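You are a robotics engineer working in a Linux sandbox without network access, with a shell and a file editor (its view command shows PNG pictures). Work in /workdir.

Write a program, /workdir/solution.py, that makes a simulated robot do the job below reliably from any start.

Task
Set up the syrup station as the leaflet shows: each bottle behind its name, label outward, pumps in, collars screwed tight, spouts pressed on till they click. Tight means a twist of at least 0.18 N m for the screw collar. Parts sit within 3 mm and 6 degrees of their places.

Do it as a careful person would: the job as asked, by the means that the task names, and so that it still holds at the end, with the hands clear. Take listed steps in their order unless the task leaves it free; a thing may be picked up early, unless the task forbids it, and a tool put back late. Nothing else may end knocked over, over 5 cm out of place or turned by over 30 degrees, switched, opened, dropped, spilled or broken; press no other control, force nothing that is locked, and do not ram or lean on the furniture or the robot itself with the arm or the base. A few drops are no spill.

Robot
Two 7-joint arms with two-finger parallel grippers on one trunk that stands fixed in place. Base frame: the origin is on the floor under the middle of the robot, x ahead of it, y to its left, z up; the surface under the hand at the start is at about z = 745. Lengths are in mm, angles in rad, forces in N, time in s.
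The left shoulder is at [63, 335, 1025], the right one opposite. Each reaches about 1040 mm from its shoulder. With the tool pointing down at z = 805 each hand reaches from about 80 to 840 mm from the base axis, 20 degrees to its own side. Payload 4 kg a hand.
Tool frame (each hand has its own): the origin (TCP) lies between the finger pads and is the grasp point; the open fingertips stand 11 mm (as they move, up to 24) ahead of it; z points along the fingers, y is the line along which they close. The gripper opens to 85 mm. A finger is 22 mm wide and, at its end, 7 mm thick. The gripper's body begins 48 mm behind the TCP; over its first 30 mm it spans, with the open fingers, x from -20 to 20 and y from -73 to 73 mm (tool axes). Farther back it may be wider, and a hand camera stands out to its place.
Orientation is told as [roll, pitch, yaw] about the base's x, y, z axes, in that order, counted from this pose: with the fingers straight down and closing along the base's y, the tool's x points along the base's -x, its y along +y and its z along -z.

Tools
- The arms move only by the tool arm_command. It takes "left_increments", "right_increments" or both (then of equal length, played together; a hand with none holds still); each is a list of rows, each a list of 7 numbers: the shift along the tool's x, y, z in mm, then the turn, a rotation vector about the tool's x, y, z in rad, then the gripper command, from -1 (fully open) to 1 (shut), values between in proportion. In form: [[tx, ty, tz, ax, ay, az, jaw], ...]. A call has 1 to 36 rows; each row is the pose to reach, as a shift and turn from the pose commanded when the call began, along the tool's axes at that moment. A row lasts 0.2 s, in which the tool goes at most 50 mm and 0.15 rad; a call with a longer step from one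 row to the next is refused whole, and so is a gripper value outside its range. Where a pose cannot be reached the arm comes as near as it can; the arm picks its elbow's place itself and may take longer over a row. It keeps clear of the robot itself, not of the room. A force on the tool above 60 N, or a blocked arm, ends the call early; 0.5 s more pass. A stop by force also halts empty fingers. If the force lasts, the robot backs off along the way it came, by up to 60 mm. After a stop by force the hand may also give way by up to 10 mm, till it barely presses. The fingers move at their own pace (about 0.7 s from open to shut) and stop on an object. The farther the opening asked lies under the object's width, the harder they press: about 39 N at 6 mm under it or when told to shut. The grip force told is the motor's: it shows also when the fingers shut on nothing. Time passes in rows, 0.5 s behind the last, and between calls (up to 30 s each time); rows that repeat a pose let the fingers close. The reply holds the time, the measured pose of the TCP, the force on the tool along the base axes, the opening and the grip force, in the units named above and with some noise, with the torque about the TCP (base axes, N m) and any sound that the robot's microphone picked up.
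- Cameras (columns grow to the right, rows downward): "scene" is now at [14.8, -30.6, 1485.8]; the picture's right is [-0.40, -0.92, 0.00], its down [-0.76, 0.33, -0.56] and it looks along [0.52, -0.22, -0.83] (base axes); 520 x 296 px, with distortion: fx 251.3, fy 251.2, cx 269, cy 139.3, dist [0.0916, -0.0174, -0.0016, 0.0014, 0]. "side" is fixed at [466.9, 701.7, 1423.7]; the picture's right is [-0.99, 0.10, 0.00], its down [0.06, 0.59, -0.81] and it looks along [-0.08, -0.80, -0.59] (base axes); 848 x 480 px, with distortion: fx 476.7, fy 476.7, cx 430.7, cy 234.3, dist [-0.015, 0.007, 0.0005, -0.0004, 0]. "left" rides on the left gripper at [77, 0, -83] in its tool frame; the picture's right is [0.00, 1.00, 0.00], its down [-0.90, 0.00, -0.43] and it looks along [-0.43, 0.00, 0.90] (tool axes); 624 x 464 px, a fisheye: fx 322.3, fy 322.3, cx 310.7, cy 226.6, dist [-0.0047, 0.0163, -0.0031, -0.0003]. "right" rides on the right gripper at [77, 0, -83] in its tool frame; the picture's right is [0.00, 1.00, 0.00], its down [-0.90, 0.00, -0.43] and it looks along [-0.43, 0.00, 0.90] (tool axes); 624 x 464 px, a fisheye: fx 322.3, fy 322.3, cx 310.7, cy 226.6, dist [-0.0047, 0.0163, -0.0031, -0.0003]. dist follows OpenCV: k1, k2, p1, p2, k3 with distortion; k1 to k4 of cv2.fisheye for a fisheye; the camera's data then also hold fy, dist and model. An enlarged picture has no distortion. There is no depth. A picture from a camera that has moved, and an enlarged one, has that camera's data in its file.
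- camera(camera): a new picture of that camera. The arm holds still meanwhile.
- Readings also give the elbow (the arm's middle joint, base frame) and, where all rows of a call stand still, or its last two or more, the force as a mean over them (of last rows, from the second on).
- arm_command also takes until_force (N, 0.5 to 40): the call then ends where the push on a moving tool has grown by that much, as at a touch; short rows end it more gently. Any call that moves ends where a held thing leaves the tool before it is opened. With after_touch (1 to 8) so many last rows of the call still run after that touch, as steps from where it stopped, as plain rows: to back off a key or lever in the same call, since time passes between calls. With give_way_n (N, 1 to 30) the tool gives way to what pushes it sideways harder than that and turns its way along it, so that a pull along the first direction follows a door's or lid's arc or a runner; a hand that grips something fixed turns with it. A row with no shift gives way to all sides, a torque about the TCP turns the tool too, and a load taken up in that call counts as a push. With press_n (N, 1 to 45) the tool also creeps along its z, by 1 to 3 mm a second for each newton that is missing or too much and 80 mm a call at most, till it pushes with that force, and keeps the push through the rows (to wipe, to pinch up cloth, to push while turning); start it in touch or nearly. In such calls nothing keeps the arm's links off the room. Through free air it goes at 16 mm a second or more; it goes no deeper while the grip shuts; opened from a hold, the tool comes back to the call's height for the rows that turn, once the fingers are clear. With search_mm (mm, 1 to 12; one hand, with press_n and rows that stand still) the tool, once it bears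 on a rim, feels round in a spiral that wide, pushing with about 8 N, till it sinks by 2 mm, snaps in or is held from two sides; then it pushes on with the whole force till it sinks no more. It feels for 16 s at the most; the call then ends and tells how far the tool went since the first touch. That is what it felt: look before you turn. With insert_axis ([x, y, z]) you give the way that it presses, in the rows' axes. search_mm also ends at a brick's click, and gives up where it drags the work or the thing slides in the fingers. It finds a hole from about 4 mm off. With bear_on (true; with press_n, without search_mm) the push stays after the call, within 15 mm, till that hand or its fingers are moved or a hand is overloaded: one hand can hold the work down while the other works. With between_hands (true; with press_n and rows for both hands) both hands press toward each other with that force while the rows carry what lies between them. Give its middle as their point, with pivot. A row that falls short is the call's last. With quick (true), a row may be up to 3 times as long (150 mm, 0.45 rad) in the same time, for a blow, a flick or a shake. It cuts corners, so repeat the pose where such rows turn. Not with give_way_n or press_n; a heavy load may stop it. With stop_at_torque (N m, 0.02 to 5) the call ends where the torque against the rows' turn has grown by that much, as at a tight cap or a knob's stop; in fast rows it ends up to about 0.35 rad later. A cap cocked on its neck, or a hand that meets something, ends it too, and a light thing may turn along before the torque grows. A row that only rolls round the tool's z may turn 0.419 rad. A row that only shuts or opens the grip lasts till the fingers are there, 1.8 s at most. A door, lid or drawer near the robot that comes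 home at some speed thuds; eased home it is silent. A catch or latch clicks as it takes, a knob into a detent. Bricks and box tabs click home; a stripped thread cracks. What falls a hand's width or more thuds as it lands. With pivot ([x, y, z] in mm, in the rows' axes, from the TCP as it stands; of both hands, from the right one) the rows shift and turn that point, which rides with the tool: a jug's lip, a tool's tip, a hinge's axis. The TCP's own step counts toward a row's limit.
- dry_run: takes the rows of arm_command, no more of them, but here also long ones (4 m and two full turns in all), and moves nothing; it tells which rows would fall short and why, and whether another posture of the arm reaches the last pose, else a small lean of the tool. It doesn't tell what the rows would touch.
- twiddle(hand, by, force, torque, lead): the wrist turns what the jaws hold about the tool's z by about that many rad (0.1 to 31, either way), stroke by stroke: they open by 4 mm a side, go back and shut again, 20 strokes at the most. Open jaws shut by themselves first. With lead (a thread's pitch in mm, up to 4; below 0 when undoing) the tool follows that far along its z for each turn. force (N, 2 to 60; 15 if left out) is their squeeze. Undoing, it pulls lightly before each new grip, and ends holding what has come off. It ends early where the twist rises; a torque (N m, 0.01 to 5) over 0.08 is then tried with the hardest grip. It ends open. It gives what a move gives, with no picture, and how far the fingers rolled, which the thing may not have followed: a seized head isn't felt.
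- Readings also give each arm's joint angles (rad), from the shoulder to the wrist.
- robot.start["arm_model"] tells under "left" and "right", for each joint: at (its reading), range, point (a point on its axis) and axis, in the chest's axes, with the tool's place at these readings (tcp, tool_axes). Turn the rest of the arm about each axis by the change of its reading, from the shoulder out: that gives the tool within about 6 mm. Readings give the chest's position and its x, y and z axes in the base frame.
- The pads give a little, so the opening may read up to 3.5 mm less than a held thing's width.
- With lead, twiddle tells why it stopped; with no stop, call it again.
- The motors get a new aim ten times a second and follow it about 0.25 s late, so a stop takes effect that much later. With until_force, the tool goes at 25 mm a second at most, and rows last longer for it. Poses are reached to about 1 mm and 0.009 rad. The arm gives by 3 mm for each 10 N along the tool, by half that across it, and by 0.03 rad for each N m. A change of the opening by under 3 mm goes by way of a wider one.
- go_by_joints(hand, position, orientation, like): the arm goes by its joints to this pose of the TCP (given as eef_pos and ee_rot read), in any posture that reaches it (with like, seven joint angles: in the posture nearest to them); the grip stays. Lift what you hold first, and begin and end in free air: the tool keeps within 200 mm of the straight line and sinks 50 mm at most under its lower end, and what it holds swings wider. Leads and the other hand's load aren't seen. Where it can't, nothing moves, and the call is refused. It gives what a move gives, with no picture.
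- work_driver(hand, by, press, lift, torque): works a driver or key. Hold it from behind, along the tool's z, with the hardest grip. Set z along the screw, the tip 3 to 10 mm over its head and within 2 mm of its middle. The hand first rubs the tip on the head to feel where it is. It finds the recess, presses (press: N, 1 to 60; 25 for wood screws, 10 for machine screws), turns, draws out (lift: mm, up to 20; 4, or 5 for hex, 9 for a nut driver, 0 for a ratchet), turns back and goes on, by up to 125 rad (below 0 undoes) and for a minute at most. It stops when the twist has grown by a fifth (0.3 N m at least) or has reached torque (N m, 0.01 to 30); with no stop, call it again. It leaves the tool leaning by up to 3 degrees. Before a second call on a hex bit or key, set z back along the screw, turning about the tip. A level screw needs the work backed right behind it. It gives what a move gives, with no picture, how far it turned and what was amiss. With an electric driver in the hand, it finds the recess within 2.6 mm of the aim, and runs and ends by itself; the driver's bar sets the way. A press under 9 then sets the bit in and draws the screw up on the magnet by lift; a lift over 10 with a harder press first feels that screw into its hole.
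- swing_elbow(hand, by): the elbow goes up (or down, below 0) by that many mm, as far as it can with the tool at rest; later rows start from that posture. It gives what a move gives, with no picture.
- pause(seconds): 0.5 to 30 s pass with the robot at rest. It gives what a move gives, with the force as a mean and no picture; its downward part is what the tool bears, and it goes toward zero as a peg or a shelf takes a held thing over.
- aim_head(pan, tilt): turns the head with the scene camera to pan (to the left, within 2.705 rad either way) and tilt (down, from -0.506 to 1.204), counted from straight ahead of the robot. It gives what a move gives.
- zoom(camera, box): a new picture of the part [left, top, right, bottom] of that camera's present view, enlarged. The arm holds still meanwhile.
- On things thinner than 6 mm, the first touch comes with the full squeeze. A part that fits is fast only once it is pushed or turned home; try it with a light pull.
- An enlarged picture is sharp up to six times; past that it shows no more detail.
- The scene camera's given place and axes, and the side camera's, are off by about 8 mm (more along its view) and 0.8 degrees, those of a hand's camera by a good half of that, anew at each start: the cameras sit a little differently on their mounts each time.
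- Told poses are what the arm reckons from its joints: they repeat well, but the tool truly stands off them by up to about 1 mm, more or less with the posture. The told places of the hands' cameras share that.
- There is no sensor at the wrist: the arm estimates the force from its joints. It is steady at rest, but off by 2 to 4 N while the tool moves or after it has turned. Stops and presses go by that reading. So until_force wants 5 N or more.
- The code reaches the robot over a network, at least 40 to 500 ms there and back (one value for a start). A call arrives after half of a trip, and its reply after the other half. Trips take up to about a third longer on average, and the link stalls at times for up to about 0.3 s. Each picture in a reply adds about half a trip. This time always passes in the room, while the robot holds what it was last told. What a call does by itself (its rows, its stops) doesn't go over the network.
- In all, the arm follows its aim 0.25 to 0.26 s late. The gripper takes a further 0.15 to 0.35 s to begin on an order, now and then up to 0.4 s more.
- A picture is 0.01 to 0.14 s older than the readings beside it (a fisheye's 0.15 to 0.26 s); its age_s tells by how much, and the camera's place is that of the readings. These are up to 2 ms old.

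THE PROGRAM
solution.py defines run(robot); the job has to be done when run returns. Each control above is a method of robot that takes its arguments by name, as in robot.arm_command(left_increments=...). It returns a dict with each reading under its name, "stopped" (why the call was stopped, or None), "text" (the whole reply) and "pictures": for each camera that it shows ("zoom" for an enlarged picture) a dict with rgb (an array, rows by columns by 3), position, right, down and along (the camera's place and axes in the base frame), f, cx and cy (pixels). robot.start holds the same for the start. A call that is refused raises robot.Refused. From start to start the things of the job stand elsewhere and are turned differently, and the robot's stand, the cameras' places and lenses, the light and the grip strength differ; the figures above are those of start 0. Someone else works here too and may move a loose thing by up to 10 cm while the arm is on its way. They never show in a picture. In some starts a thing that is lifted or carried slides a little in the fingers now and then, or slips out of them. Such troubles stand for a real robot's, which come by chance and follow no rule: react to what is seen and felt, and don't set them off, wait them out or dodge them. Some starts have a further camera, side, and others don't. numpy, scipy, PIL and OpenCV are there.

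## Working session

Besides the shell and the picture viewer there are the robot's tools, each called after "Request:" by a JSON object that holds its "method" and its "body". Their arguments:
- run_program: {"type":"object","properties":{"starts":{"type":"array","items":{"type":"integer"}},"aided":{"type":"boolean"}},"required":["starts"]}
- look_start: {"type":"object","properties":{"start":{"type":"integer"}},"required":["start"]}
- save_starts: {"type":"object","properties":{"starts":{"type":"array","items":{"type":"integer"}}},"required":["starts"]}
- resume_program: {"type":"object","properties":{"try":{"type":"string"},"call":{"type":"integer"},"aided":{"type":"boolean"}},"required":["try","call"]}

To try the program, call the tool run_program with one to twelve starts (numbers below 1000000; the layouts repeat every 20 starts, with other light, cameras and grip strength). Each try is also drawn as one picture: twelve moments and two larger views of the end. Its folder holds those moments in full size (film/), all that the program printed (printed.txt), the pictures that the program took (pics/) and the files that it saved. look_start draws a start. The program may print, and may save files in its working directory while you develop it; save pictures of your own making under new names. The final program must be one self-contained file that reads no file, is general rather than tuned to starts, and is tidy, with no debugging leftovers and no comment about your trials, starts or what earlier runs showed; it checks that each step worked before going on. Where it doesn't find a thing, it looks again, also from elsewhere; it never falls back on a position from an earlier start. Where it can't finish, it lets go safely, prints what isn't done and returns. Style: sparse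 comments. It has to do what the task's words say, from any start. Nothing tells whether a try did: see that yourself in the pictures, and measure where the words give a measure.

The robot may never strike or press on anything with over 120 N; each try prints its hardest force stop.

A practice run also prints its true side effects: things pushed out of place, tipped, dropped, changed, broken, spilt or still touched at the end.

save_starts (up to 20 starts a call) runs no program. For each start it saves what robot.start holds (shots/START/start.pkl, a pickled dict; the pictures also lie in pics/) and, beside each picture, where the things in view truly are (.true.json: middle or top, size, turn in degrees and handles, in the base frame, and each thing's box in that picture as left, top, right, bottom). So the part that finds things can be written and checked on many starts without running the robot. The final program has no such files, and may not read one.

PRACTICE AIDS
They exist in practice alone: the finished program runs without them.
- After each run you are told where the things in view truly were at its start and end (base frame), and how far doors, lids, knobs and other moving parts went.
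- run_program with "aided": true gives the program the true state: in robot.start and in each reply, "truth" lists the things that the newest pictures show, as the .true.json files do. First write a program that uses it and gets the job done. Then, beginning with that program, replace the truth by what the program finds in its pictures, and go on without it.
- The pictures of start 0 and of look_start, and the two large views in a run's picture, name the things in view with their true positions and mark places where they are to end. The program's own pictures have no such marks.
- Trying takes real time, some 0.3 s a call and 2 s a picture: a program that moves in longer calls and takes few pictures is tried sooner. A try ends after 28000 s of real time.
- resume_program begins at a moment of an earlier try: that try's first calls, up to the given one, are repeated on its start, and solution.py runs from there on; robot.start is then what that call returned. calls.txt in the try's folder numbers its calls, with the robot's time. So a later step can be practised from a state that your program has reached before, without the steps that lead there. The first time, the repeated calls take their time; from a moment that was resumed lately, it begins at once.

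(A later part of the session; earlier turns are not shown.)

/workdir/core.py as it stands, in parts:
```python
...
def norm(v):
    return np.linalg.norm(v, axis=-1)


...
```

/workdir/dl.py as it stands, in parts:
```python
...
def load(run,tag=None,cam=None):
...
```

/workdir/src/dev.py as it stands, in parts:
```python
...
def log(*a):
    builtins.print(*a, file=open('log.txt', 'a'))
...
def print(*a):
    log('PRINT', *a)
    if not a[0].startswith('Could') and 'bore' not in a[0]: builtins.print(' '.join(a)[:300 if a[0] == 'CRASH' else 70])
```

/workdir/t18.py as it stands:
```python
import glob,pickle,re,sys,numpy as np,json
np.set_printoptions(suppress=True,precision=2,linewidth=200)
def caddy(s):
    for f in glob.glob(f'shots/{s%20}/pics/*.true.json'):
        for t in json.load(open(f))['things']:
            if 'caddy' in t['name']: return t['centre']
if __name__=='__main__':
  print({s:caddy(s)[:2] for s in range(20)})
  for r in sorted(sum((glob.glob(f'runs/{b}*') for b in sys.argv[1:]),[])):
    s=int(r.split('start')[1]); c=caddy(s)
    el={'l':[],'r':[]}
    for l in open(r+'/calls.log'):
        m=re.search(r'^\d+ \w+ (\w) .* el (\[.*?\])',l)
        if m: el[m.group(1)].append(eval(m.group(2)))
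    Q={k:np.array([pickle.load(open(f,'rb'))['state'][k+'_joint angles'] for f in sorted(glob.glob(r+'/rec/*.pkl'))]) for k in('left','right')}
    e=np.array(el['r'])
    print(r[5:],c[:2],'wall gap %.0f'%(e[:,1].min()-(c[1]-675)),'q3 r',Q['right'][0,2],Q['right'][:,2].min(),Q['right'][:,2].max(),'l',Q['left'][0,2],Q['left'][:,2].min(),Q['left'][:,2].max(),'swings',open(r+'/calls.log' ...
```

```bash
cd /workdir && cat > mg <<'EOF'
#!/usr/bin/env python
import sys,glob,re,pickle,numpy as np
from t18 import caddy
for r in sorted(glob.glob(f'/workdir/runs/{sys.argv[1]}*')):
    L=open(r+'/log.txt').read(); C=open(r+'/calls.log').read(); s=int(r.split('start')[1])
    mn=lambda p:min(map(float,re.findall(p,L)),default=9)
    a={};b={}
    for f in sorted(glob.glob(r+'/rec/*.pkl')):
        for t in pickle.load(open(f,'rb'))['truth'] or []:
            if 'collar' in t['name'] and 885<t['centre'][2]<900:
                k=round((t['centre'][1]-caddy(s)[1])/80); (a if t['centre'][2]>896 else b)[k]=t['yaw']
    el=[eval(m) for m in re.findall(r'(?m)^\d+ \w+ r .* el (\[.*?\])',C)]
    ins=[int(y)-int(x) for x,y in re.findall(r'#(\d+)-(\d+) t\d+ insert',L)]
    F=max(np.linalg.norm(eval(m)) for m in re.findall(r' F (\[.*?\])',C))
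    print(s,'grip %.0f'%max(map(float,re.findall(r'gap \S+ (\S+) el',C))),'near',*['%.2f'%mn(r'near#\d+ %s (\S+)'%k) for k in('(?:mint|cara|rasp)','pump','coll','spou')],
      'held',*['%.2f'%mn(r'held#\d+ %s (\S+)'%k) for k in('(?:mint|cara|rasp)','pump','coll','spou')],'over',[int((a[k]-b[k])%360) for k in b if k in a],'Nm',*re.findall(r'bore (\S+)',L),
      'strokes',L.count(' stroke '),'ins',[i for i in ins if i>5],'F %.0f'%F,'wall %.0f'%(min(e[1] for e in el)-caddy(s)[1]+675),*[f'{w}:{C.count(w)}' for w in('leant','crack','thud','pop','left the tool','out of reach') if w in C],*(['fallen'] if 'fallen' in L else []))
    for l in re.findall(r'PRINT ((?:Could|Not).*)',L)[:5]: print('     ',l[:130])
EOF
chmod +x mg; ./mg 026; ./mg 024 | grep -v "^  "
```

```text
111 grip 21 near 0.52 0.69 0.91 0.67 held 0.72 0.70 0.90 0.82 over [20, 19, 21] Nm 0.23 0.26 0.42 strokes 18 ins [] F 12 wall 327
118 grip 37 near 0.54 0.63 0.90 0.67 held 0.71 0.66 0.88 0.75 over [21, 22, 22] Nm 0.47 0.45 0.37 strokes 17 ins [] F 12 wall 304
119 grip 20 near 0.60 0.71 0.90 0.73 held 0.75 0.71 0.90 0.79 over [20, 18, 20] Nm 0.34 0.30 0.34 strokes 20 ins [] F 6 wall 325
120 grip 30 near 0.60 0.68 0.90 0.76 held 0.65 0.62 0.91 0.77 over [20, 21, 29] Nm 0.52 0.47 0.39 strokes 17 ins [] F 5 wall 293
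121 grip 42 near 0.56 0.69 0.90 0.69 held 0.56 0.69 0.91 0.74 over [22, 22, 23] Nm 0.51 0.50 0.42 strokes 15 ins [] F 11 wall 295
      Could not fit the raspberry bottle: a bottle has been moved.
      Could not fit the mint bottle: a bottle has been moved.
122 grip 22 near 0.64 0.63 0.91 0.69 held 0.75 0.66 0.91 0.77 over [17, 18, 19] Nm 0.30 0.29 0.28 strokes 21 ins [] F 8 wall 257
123 grip 42 near 0.58 0.66 0.87 0.69 held 0.56 0.66 0.83 0.75 over [20, 21, 22] Nm 0.43 0.48 0.34 strokes 17 ins [13] F 8 wall 297
124 grip 37 near 0.53 0.68 0.89 0.70 held 0.74 0.70 0.90 0.76 over [25, 37, 23] Nm 0.49 0.43 0.36 strokes 16 ins [] F 12 wall 291 left the tool:1
      Could not fit the pump of the mint bottle: the right arm was stopped: stopped in row 8 (right hand): the held thing left the tool;
125 grip 43 near 0.62 0.71 0.90 0.72 held 0.58 0.64 0.79 0.76 over [25, 40, 24] Nm 0.47 0.45 0.56 strokes 15 ins [8, 13, 17, 17] F 10 wall 275
126 grip 42 near 0.57 0.69 0.90 0.69 held 0.74 0.64 0.90 0.76 over [20, 22, 22] Nm 0.52 0.56 0.46 strokes 15 ins [] F 11 wall 248
101 grip 42 near 0.56 0.71 0.90 0.75 held 0.68 0.67 0.89 0.74 over [18, 18, 15] Nm strokes 42 ins [] F 11 wall 322
104 grip 42 near 0.59 0.71 0.90 0.73 held 0.62 0.70 0.89 0.74 over [15, 17, 17] Nm strokes 24 ins [] F 12 wall 290
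110 grip 33 near 0.60 0.71 0.91 0.70 held 0.74 0.70 0.81 0.78 over [15, 17, 18] Nm strokes 18 ins [13] F 11 wall 274
111 grip 22 near 0.59 0.00 9.00 9.00 held 0.74 0.72 9.00 9.00 over [] Nm strokes 0 ins [] F 5 wall 382 fallen
112 grip 30 near 0.60 0.68 0.89 0.72 held 0.60 0.68 0.89 0.77 over [20, 20, 20] Nm strokes 17 ins [13] F 11 wall 293
113 grip 21 near 0.65 0.72 0.91 0.74 held 0.60 0.71 0.80 0.78 over [20, 20, 22] Nm strokes 24 ins [8, 17, 53] F 8 wall 215
114 grip 42 near 0.61 0.71 0.90 0.60 held 0.76 0.69 0.85 0.72 over [14, 18, 17] Nm strokes 25 ins [9] F 11 wall 273
115 grip 25 near 0.61 0.70 0.89 0.70 held 0.67 0.68 0.83 0.77 over [18, 18, 19] Nm strokes 17 ins [25, 21] F 11 wall 210
116 grip 30 near 0.51 0.60 0.89 0.66 held 0.62 0.65 0.89 0.75 over [24, 24, 24] Nm strokes 17 ins [17, 17] F 11 wall 244
117 grip 29 near 0.63 0.70 0.90 0.74 held 0.58 0.67 0.91 0.77 over [23, 25, 24] Nm strokes 21 ins [] F 11 wall 272
```

```bash
cd /workdir; ls; cat mk; wc -l src/*.py; ls runs 2>/dev/null | tail -30
```

```text
base.py
cl
core.py
dl.py
e1.py
ed.py
fix.pkl
inj.txt
lay.py
lg
mg
mk
mont.py
pics
res.txt
runs
shots
sm
solution.py
src
start0
stop.txt
t1.py
t10.py
t11.py
t12.py
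t13.py
t14.py
t15.py
t16.py
t17.py
t18.py
t19.py
t2.py
t20.py
t21.py
t22.py
t23.py
t3.py
t4.py
t5.py
t6.py
t7.py
t8.py
t9.py
v
#!/bin/bash
# ./mk [dev [extra.py]]
cd /workdir
cat src/a_geo.py src/a_parts.py src/b_view.py src/c_find.py src/c_arm.py src/d_scene.py src/e_plan.py src/f_job.py > core.py
cp core.py solution.py
[ -n "$1" ] && cat src/dev.py $2 >> solution.py
python -c "import solution" && wc -l core.py
  198 src/a_geo.py
  114 src/a_parts.py
  219 src/b_view.py
  157 src/c_arm.py
  161 src/c_find.py
  164 src/d_scene.py
   94 src/dev.py
  137 src/e_plan.py
  506 src/f_job.py
   19 src/x_curve.py
   30 src/x_drop.py
   28 src/x_inj.py
   15 src/x_j.py
   12 src/x_res.py
   26 src/x_strip.py
   23 src/x_tq.py
 1903 total
022_start102
022_start103
022_start104
022_start105
022_start106
022_start107
022_start108
022_start109
023_start55
024_start101
024_start104
024_start110
024_start111
024_start112
024_start113
024_start114
024_start115
024_start116
024_start117
025_start101
026_start111
026_start118
026_start119
026_start120
026_start121
026_start122
026_start123
026_start124
026_start125
026_start126
```

```bash
cd /workdir; cat src/f_job.py
```

```text
SURE_TWIST = 0.18 + 0.03  # what is asked, and a margin for the noise of the reading
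THREAD_PITCH, THREAD_LENGTH, STROKE = 3.0, 6.8, 3.75
ROLLS = (2.4, 0.9, 3.9)


class Job:
    def __init__(self, robot):
        self.link = Link(robot)
        self.arms = [Arm(self.link, side) for side in ("left", "right")]
        self.arms[1].other, self.arms[0].other = self.arms
        self.arm = self.scene = self.names = self.head_view = self.head_caddy = None
        self.load = self.hold = self.held_gap = None
        self.last_seen, self.tried_grips, self.vain_hunts = {}, [], 0

    # Getting about

    def travel(self, arm, goal, by_joints=False):
        obstacles, level = (self.scene.obstacles(), self.scene.level) if self.scene else (Obstacles([]), TABLE_GUESS)
        skin = hand_skin(round(arm.opening), 14)
        legs = route(arm, arm.aim, goal, skin, obstacles, level, False)
        if legs is None:
            raise Setback(f"there is no clear way for the {arm.side} hand")
        stops = [arm.aim] + [leg[-1] for leg in legs]
        if aloft := [k for k, pose in enumerate(stops) if apply(pose, skin)[:, 2].min() > level + 205]:
            k = aloft[0 if by_joints else -1]
            arm.move(*legs[:k])
            legs = [] if by_joints and arm.unwind(goal) else legs[k:]
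            if abs(arm.reading("joint angles")[2]) > 0.4:
                arm.unwind(arm.aim)
        arm.move(*legs)

    def way(self, arm, start, goal, load, hold, width):
        cloud = np.vstack([hand_skin(round(width), 14), apply(hold, load.kind.skin)])
        return route(arm, start, goal @ inverse(hold), cloud, self.scene.obstacles(load), self.scene.level, True)

    def park(self, arm):
        if norm(arm.aim[:3, 3] - arm.rest) > 10:
            self.travel(arm, tool_pose(arm.rest, 1.6), by_joints=True)

    def use(self, arm):
        if self.arm not in (None, arm):
            self.park(self.arm)
        self.arm = arm
        if arm.caddy is not None:
            self.scene.rebase(arm.caddy)

    def nearer_arm(self, point):
        ready = [arm for arm in self.arms if arm.caddy is not None]
        return min(ready, key=lambda arm: max(norm((point - arm.shoulder)[:2]), 600) - (arm is self.arm))

    def stand_over(self, target, distance, roll, lean=0.0):
        """Brings the hand's camera to look at a target from above everything; tells whether it could."""
        arm, obstacles = self.arm, self.scene.obstacles()
        bearing = heading(target - arm.shoulder)
        for more, back in itertools.product(np.arange(0, 0.9, 0.05), (0, 25, 50)):
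            tilt = (lean + more) * np.array([np.sin(bearing), -np.cos(bearing)])
            pose = arm.viewpoint(target, distance + back, bearing + roll, tilt)
            skin = apply(pose, hand_skin(85, 14))
            if arm.strain(pose) < 0.8 and skin[:, 2].min() > self.scene.level + 180 and obstacles.gaps(skin).min() > 15:
                self.travel(arm, pose)
                arm.grip(85)
                return True
        return False

    # Looking

    def find_station(self):
        for arm in self.arms:
            self.park(arm)
        for pan, tilt in ((0, 0.95), (-0.3, 0.85), (0.3, 0.85), (0, 1.15), (-0.7, 0.9), (0.7, 0.9), (0, 0.6)):
            self.link.call("aim_head", pan=pan, tilt=tilt)
            self.head_view = View(self.link.call("camera", camera="scene")["pictures"]["scene"])
            if found := find_station(self.head_view):
                view = self.look_from_head(apply(found[0], grid(50, *found[1] / 2 + 90, 0)))
                found = find_station(view) or found
                self.head_caddy = spot_caddy(view, found[2])
                if self.head_caddy is not None and (names := read_plates(view, self.head_caddy)):
                    self.scene, self.names = Scene(*found), names
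                    return
        raise Setback("the caddy and its names were not found")

    def look_from_head(self, points):
        reply = self.link.call("zoom", camera="scene", box=self.head_view.box_around(points))
        return View(reply["pictures"]["zoom"], white=self.head_view.white)

    def calibrate(self, arm):
        """Learns from the caddy how a hand's camera sits, and where the caddy is for that arm."""
        self.use(arm)
        scene, sightings, whites, wide = self.scene, [], [], []
        stands = ((0.8, 0.5, 300), (2.4, 0.0, 260), (4.0, 0.25, 260), (3.2, 0.1, 280), (1.6, 0.3, 280), (0.8, 0.1, 260))
        for roll, lean, distance in stands:
            if len(sightings) < 3 and self.stand_over(apply(scene.caddy, 36 * UP), distance, roll, lean):
                view = arm.look(around(apply(scene.caddy, CADDY_TOP[0].corners), 32))
                wide.append(arm.look())
                if (seen := spot_caddy(view, scene.caddy)) is not None:
                    sightings.append((matches(CADDY_TOP[:1], seen, view, 1.0), view))
                    metal = apply(seen, list(itertools.product((-33, 0, 33), (-113, -40, 40, 113), [36])))
                    whites.append(unit(np.median(sample(view.rgb, view.project(metal)[None])[0], axis=0)))
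        if len(sightings) < 3:
            raise Setback(f"the {arm.side} hand's camera did not find the caddy")
        arm.lens.white = np.mean(whites, axis=0) / np.mean(whites)
        caddy, arm.fix = calibrate(sightings, scene.caddy, arm.mount, 10)
        scene.rebase(caddy)
        for view in wide:
            view.pose, view.white = view.told @ arm.fix, arm.lens.white
        scene.update(wide, BOTTLES + [PUMP], 0.6)
        arm.caddy, arm.fix = calibrate(sightings, shift(z=self.touch_caddy()) @ caddy, arm.mount, 0.2)
        scene.rebase(arm.caddy)
        self.hunt([PUMP])

    def touch_caddy(self):
        """How much higher than thought the caddy's top is felt."""
        arm, obstacles = self.arm, self.scene.obstacles()
        poses = [self.scene.caddy @ tool_pose([0, y, 36 + finger_reach(0)], yaw)
                 for y in (-40, 40) for yaw in np.radians(range(0, 360, 45))]
        touch = min(poses, key=lambda pose: effort(arm, shift(z=4) @ pose, 0, 20, obstacles)
                    + 0.1 * norm((pose - arm.aim)[:3, 0]) + 0.001 * arm.posture(pose)[0])
        arm.grip(0)
        self.travel(arm, shift(z=20) @ touch)
        arm.feel(shift(z=-8) @ touch, 7, stride=2.0)
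        felt = arm.pose[2, 3] - touch[2, 3]
        arm.move(shift(z=30) @ touch)
        if abs(felt) > 6:
            raise Setback("the caddy was not felt where it was seen")
        return felt

    def hunt(self, kinds):
        """Looks over the board, from several sides, till no thing of these kinds is missing."""
        scene, sides = self.scene, (-1, 1, 0) if kinds[0] in BOTTLES else (1, -1, 0)
        middle = apply(turn(z=2.4 * self.vain_hunts), [60 * bool(self.vain_hunts), 0, 20])
        middle[2] += 0.6 * RACK_HEIGHT * (PUMP in kinds and len(scene.rack_holes) < PUMP.count)
        centres = [self.last_seen[kind] for kind in kinds if kind in self.last_seen and scene.missing(kind)]
        centres += [apply(scene.board, middle + [0, side * 0.62 * scene.half[1], 0]) for side in sides]
        for centre in centres:
            views = []
            for roll in ROLLS:
                if not any(scene.missing(kind) for kind in kinds):
                    return
                self.use(self.nearer_arm(centre))
                if self.stand_over(centre, 320, roll):
                    views.append(self.arm.look(around(centre, 250)))
                    scene.update(views, KINDS, 0.5 + 0.1 * bool(self.last_seen))
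            for kind in filter(scene.missing, kinds):
                scene.find_seated(kind, views)
                if scene.missing(kind) and len(views) > 1:
                    scene.find_fallen(kind, views, centre)
        self.vain_hunts += 1

    def relocate(self, thing, reach=12):
        """Looks closely at a thing; tells whether it is still there."""
        view = self.arm.look(around(apply(thing.pose, thing.kind.skin), 6 + reach))
        score, pose = fit_near(thing.kind, thing.pose, self.scene.screened([view], thing), reach)
        if score > 0.5:
            thing.label_known &= apart(pose, thing.pose) < 7
            thing.pose = pose
        return score > 0.5

    def lose(self, thing):
        if thing in self.scene.things:
            self.scene.things.remove(thing)
        self.last_seen[thing.kind] = np.r_[thing.pose[:2, 3], self.scene.level + 20]

    def faces_front(self, thing):
        return abs(heading((inverse(self.scene.caddy) @ thing.pose)[:3, 0])) < np.radians(4.5)

    def read_label(self, bottle):
        """Turns a bottle's frame so that x points to its label."""
        unseen = np.ones(4, bool)
        self.use(self.nearer_arm(bottle.mark))
        arm, rolls = self.arm, list(np.arange(0.5, 4.9, 0.4))
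        bearing = heading(bottle.mark - arm.shoulder)

        def target(roll):
            return bottle.mark - 65 * np.array([np.cos(bearing + roll), np.sin(bearing + roll), 0])

        def promise(roll):
            eye = apply(arm.viewpoint(target(roll), 220, bearing + roll), arm.mount[:3, 3])
            x, y, _ = unit(eye - bottle.mark) @ bottle.pose[:3, :3]
            return ramp(np.array([x, y, -x, -y]), 0.25, 0.35) @ unseen - 0.1 * abs(roll - arm.posture(arm.aim)[2])

        for _ in range(5):
            roll = max(rolls, key=promise)
            rolls.remove(roll)
            if not self.stand_over(target(roll), 220, roll):
                continue
            view, = self.scene.screened([arm.look(around(apply(bottle.pose, bottle.kind.skin), 20))], bottle)
            score, pose = fit_near(bottle.kind, bottle.pose, [view])
            if score < 0.45 or apart(pose, bottle.pose) > 9:
                break
            bottle.pose = pose
            amounts = print_on_faces(pose, view)
            unseen &= np.isnan(amounts)
            labelled = np.nan_to_num(amounts) > PRINTED
            if labelled.any() or unseen.sum() == 1:
                face = np.nanargmax(amounts) if labelled.any() else unseen.argmax()
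                bottle.pose, bottle.label_known = pose @ turn(z=face * PI / 2), True
                return
        self.lose(bottle)
        raise Setback(f"the label of the {bottle.kind.name} was not seen")

    def inspect(self, things):
        """With the hands clear, looks whether labels or nozzles face the front; in doubt, from near by."""
        scene = self.scene
        if things[0].kind is SPOUT and self.link.clicks < 3:
            for thing in things:
                thing.pocket = None
            raise Setback("one was heard to come loose")
        self.park(self.arm)
        poses = [self.head_caddy @ inverse(scene.caddy) @ thing.pose for thing in things]
        view = self.look_from_head(around([apply(pose, t.kind.skin) for pose, t in zip(poses, things)], 25))
        for thing, pose in zip(things, poses):
            score, pose = fit_near(thing.kind, pose, [view.behind([(self.head_caddy, CADDY)])])
            if thing.kind is SPOUT:
                sure = score > 0.5 and pose[:3, 0] @ self.head_caddy[:3, 0] > np.cos(np.radians(4.5))
            else:
                sure = print_on_faces(pose, view)[0] > PRINTED
            if not sure:
                self.check_fitted(thing, afresh=True)
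            thing.proven = True

    def check_fitted(self, thing, afresh=False):
        seen = not afresh and self.relocate(thing, 5)
        for roll in ROLLS:
            if not seen:
                self.use(self.nearer_arm(thing.mark))
                seen = self.stand_over(thing.mark, 200, roll) and self.relocate(thing, 5)
        if not seen:
            self.lose(thing)
            raise Setback(f"the {thing.kind.name} is not seen in its place")
        if afresh and thing.kind in BOTTLES:
            self.read_label(thing)
        if thing.kind.symmetry and not self.faces_front(thing):
            thing.pocket = None
            raise Setback(f"the {thing.kind.name} does not face the front")

    # Handling

    def dislike(self, arm, pick):
        failures = sum(np.exp(-((pick - tool)[:3, :3] ** 2).sum() / 0.3) for tool in self.tried_grips
                       if apart(pick, tool) < 30)
        return 2 * failures + (0.05 * norm((pick - arm.aim)[:3, 0]) if arm is self.arm else 0.5)

    def plan(self, thing, goals, spare=False):
        """(arm, hold, width, goal in the caddy's frame) for the easiest move to one of the goals, or None."""
        options = grasps(self.arms, thing, goals, spare, self.scene.obstacles(thing), self.dislike) if goals else []
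        for arm, hold, width, goal in itertools.islice(options, 6):
            above = shift(z=draw_of(thing.kind, goal) if spare else thing.kind.plunge) @ goal
            if self.way(arm, thing.pose @ inverse(hold), above, thing, hold, width):
                return arm, hold, width, inverse(self.scene.caddy) @ goal
        return None

    def take(self, thing, arm, hold, width):
        kind = thing.kind
        self.use(arm)
        arm.grip(min(arm.opening, width + SPARE))
        self.tried_grips.append(thing.pose @ inverse(hold))
        self.travel(arm, thing.pose @ inverse(hold) @ shift(z=-HOVER))
        arm.grip(width + SPARE)
        self.scene.update([arm.look()], KINDS, 0.62)
        if thing not in self.scene.things or not self.relocate(thing):
            self.lose(thing)
            raise Setback(f"the {kind.name} is no longer where it was")
        if kind in BOTTLES and (not thing.label_known or any(map(self.scene.missing, BOTTLES))):
            raise Setback("a bottle has been moved")
        pick = thing.pose @ inverse(hold)
        if self.scene.obstacles(thing).gaps(apply(pick, hand_skin(width + SPARE, 8))).min() < 0:
            raise Setback(f"there is no room for the fingers beside the {kind.name}")
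        arm.feel(pick, 12)
        if apart(arm.pose, pick) < 3:
            arm.grip(0)
        if arm.opening > 0 or abs(arm.gap - width) > 3:
            self.let_go(width)
            self.lose(thing)
            raise Setback(f"the fingers did not close on the {kind.name}")
        self.load, self.hold, self.held_gap = thing, inverse(arm.pose) @ thing.pose, arm.gap
        if kind is SPOUT and thing.pose[2, 3] > self.scene.level + 150:  # a twist frees it; a pull would lift the bottle
            arm.move(thing.pose @ turn(z=0.2) @ inverse(self.hold), arm.aim)

    def let_go(self, width):
        arm = self.arm
        arm.grip(min(85, max(width + SPARE, arm.gap + 6 * (arm.opening == 0))))
        self.load = None
        arm.move(arm.aim @ shift(z=-HOVER), stride=25)

    def check_load(self):
        """Looks how the load sits in the fingers; tells how far it has slid."""
        arm, kind, before = self.arm, self.load.kind, self.hold
        self.load.pose = arm.pose @ before
        if arm.gap < self.held_gap - 3:
            arm.play([arm.aim] * 3)
        if arm.gap < 3:
            raise Setback(f"the {kind.name} slipped out")
        guess = before
        if arm.gap < self.held_gap - 3:  # it has slid down to a thinner part
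            guess = before @ shift(z=kind.grip_floor + 10 - kind.skin[:, 2].max())
        view = arm.look(around(apply(arm.pose @ guess, kind.skin), 12))
        score, hold = fit_held(kind, arm.pose, arm.gap, guess, view)
        if score < 0.4 or apply(hold, kind.skin)[:, 2].min() > finger_reach(arm.gap) - 4:
            raise Setback(f"the {kind.name} sits badly in the fingers")
        self.hold, self.held_gap, self.load.pose = hold, arm.gap, arm.pose @ hold
        return norm(apply(hold, kind.skin) - apply(before, kind.skin)).max()

    def carry(self, goal):
        arm = self.arm
        for _ in range(5):
            legs = self.way(arm, arm.aim, goal, self.load, self.hold, self.held_gap)
            if legs is None:
                break
            for leg in legs:
                arm.move(leg, stride=24)
                if self.check_load() > 4:
                    break
            else:
                return
        raise Setback(f"the {self.load.kind.name} could not be carried to its place")

    def insert(self, seat, pocket):
        """Lowers the load onto its seat, feeling about for the way in, and lets go."""
        arm, thing, kind = self.arm, self.load, self.load.kind
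        base = self.scene.fitted(BOTTLES if kind is PUMP else [PUMP], pocket)
        if base:
            self.relocate(base, 5)
            seat = pose_of([*base.pose[:2, 3], seat[2, 3]], seat[:3, :3])
        step = 2.0 if kind in BOTTLES else 1.3
        tries = [0j] + [step * k * np.exp(2j * PI * n / (5 * k)) for k in (1, 2) for n in range(5 * k)]
        for aside in tries:
            goal = shift(aside.real, aside.imag) @ seat @ inverse(self.hold)
            arm.move(shift(z=arm.aim[2, 3] - goal[2, 3]) @ goal, stride=10)
            clicks = self.link.clicks
            arm.feel(shift(z=-7) @ goal, 12 if kind in (COLLAR, SPOUT) else 8)
            high = arm.pose[2, 3] - goal[2, 3]
            if abs(arm.gap - self.held_gap) > 3:
                self.let_go(self.held_gap)
                self.lose(thing)
                raise Setback(f"the {kind.name} slipped")
            if self.link.clicks > clicks if kind is SPOUT else high < (3 if kind is COLLAR else 6):
                break
            arm.move(shift(z=max(high + 6, 16 * (kind is SPOUT))) @ goal, stride=10)
            self.check_load()
        else:
            raise Setback(f"the {kind.name} did not go into its place")
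        thing.pose, thing.pocket, thing.proven = seat, pocket, False
        self.let_go(self.held_gap)

    def put_down(self, rest=None):
        """Sets the load down in the open or, failing that, where it is."""
        arm, thing = self.arm, self.load
        if rest is None and abs(arm.gap - self.held_gap) < 3:
            obstacles, least = self.scene.obstacles(thing), np.inf
            for cost, pose in spun(thing.kind, self.scene.rests(thing)):
                cost += effort(arm, pose @ inverse(self.hold), round(arm.gap), 20, obstacles)
                if cost < least:
                    least, rest = cost, pose
        if rest is not None:
            with suppress(Setback):
                self.carry(shift(z=draw_of(thing.kind, rest)) @ rest)
        if arm.gap > 3:
            lowest = apply(arm.aim @ self.hold, thing.kind.skin)[:, 2].min()
            arm.feel(shift(z=self.scene.level - 2 - lowest) @ arm.aim, 6)
        thing.pose = arm.pose @ self.hold
        self.lose(thing)
        self.let_go(self.held_gap)

    def relay(self, thing, seat):
        """Moves a thing that cannot go straight to its seat into the open, better turned; tells whether it could."""
        rests, pose = [], thing.pose
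        for cost, thing.pose in self.scene.rests(thing):
            if tilt_of(thing.pose) > 1 and self.plan(thing, [(0, seat)]):
                rests.append((2, thing.pose))
            elif thing.kind is not PUMP:
                rests.append((cost, thing.pose))
        thing.pose = pose
        if plan := self.plan(thing, rests, spare=True):
            self.take(thing, *plan[:3])
            self.put_down(self.scene.caddy @ plan[3])
        return plan is not None

    def install(self, wanted):
        """Fits one of the wanted (kind, pocket)."""
        scene = self.scene
        self.hunt(list(dict(wanted)))
        pairs = [(thing, pocket) for kind, pocket in wanted for thing in scene.loose(kind) if scene.free(pocket, thing)]
        if wanted[0][0] not in BOTTLES:
            pairs.sort(key=lambda pair: apart(pair[0].pose, scene.caddy) - 1000 * tilt_of(pair[0].pose))
        for thing, pocket in pairs:
            if thing.kind in BOTTLES and not thing.label_known:
                self.read_label(thing)
            if plan := self.plan(thing, [(0, scene.seat(thing.kind, pocket))]):
                self.take(thing, *plan[:3])
                self.carry(shift(z=thing.kind.plunge) @ scene.caddy @ plan[3])
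                self.insert(scene.caddy @ plan[3], pocket)
                self.check_fitted(thing)
                return
        if not any(self.relay(thing, scene.seat(thing.kind, pocket)) for thing, pocket in dict(pairs).items()):
            for thing in dict(pairs):
                self.lose(thing)
            raise Impasse("it cannot be reached" if pairs else "it was not found")

    # Screwing

    def collar_depth(self, collar):
        """Looks how far a collar is down its thread."""
        views = self.scene.screened([self.arm.look(around(collar.mark, 35))], collar)
        poses = [shift(z=z) @ collar.pose for z in range(-8, 13, 2)]
        found = search(COLLAR.solids, COLLAR.tint, poses, grid(0.7, 4, 4, 0), views, 0.6)
        score, pose = best_fit(COLLAR.solids, found[:3], views, ANYHOW[:3])
        if score < 0.45:
            raise Setback("the collar is not seen on its bottle")
        collar.pose = pose
        return self.scene.level + COLLAR.seat - pose[2, 3]

    def roll(self, angle, sink, step):
        shares = np.linspace(0, 1, int(abs(angle) / step) + 2)[1:]
        rows = [self.arm.aim @ shift(z=share * sink) @ turn(z=share * angle) for share in shares]
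        if trouble := self.arm.play(rows + rows[-1:]):
            raise Setback(f"the {self.arm.side} wrist was stopped: {trouble}")

    def stroke(self, angle, sink):
        """Grips the collar, turns it and opens; gives the twist that it bore."""
        arm = self.arm
        arm.grip(0)
        if abs(arm.gap - COLLAR.width) > 3:
            raise Setback("the fingers did not close on the collar")
        if arm.reading("grip_force") > 36:  # the pads are to slip before the thread could strip
            arm.grip(COLLAR.width - 8)
        self.roll(angle, sink, 0.22)
        borne = arm.reading("ft_torque")[2]
        arm.grip(COLLAR.width + SPARE)
        return borne - arm.reading("ft_torque")[2]

    def screw(self, collar):
        self.use(self.nearer_arm(collar.mark))
        arm, proofs = self.arm, []

        def stance(lift):
            height = lift + 1.5 + finger_reach(COLLAR.width)
            return tool_pose(collar.pose[:3, 3] + height * UP, heading(collar.mark - arm.shoulder) + 0.6 + STROKE)

        arm.grip(COLLAR.width + SPARE)
        self.travel(arm, stance(60))
        to_go = max(0, THREAD_LENGTH - self.collar_depth(collar))
        arm.feel(stance(0), 12)
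        try:
            for count in range(12):
                angle = STROKE if to_go > 0 else 2.4 - 0.09 * count
                sink = min(to_go, THREAD_PITCH * angle / (2 * PI))
                twist = self.stroke(angle, sink)
                to_go -= sink
                if to_go <= 0 and twist > SURE_TWIST:
                    proofs.append(twist)
                if len(proofs) == 2:
                    break
                self.roll(-angle, 0, 0.3)
        finally:
            self.let_go(COLLAR.width)
        if self.collar_depth(collar) < THREAD_LENGTH - 2 or len(proofs) < 2:
            raise Setback("it is not tight yet")
        print(f"The {self.names[collar.pocket].name}'s collar bore {np.mean(proofs):.2f} N m.")
        collar.proven = True

    # The job

    def steps_left(self):
        """What is still to do, in the leaflet's order, as (words, action)."""
        if self.scene is None:
            return [("set up the station", self.find_station)]
        steps = [(f"measure the caddy with the {arm.side} hand", partial(self.calibrate, arm))
                 for arm in self.arms[::-1] if arm.caddy is None]
        for kinds in (self.names, [PUMP] * 3, [COLLAR] * 3, [SPOUT] * 3):
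            parts = [self.scene.fitted(kinds, k) for k in range(3)]
            names = [f"the {kind.name}" + (kind is not bottle) * f" of the {bottle.name}"
                     for kind, bottle in zip(kinds, self.names)]
            wanted = [(kinds[k], k) for k in ((2, 1, 0) if kinds is self.names else (0, 1, 2)) if not parts[k]]
            steps += [(f"fit {names[k]}", partial(self.install, wanted)) for _, k in wanted]
            unproven = [k for k in (2, 1, 0) if not (parts[k] and parts[k].proven)]
            if COLLAR in kinds:
                steps += [(f"tighten {names[k]}", partial(self.screw, parts[k])) for k in unproven]
            elif PUMP not in kinds and unproven:
                steps.append((f"check the {'spouts' if SPOUT in kinds else 'labels'}", partial(self.inspect, parts)))
        return steps

    def attempt(self, words, action):
        """Tells how much patience the attempt has cost."""
        try:
            action()
        except (Setback, self.link.robot.Refused) as trouble:
            print(f"Could not {words}: {trouble}.")
            return getattr(trouble, "weight", 1)
        return 1

    def work(self):
        spent = Counter()
        while (steps := self.steps_left()) and spent[steps[0][0]] < 10:
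            spent[steps[0][0]] += self.attempt(*steps[0])
            if self.load:
                self.attempt(f"put the {self.load.kind.name} down", self.put_down)
        if self.arm and not self.load:
            self.attempt("draw the hand back", partial(self.park, self.arm))
        return [words for words, _ in steps]


def run(robot):
    left = Job(robot).work()
    print("Not done: " + "; ".join(left) + "." if left else "The syrup station is set up.")
```

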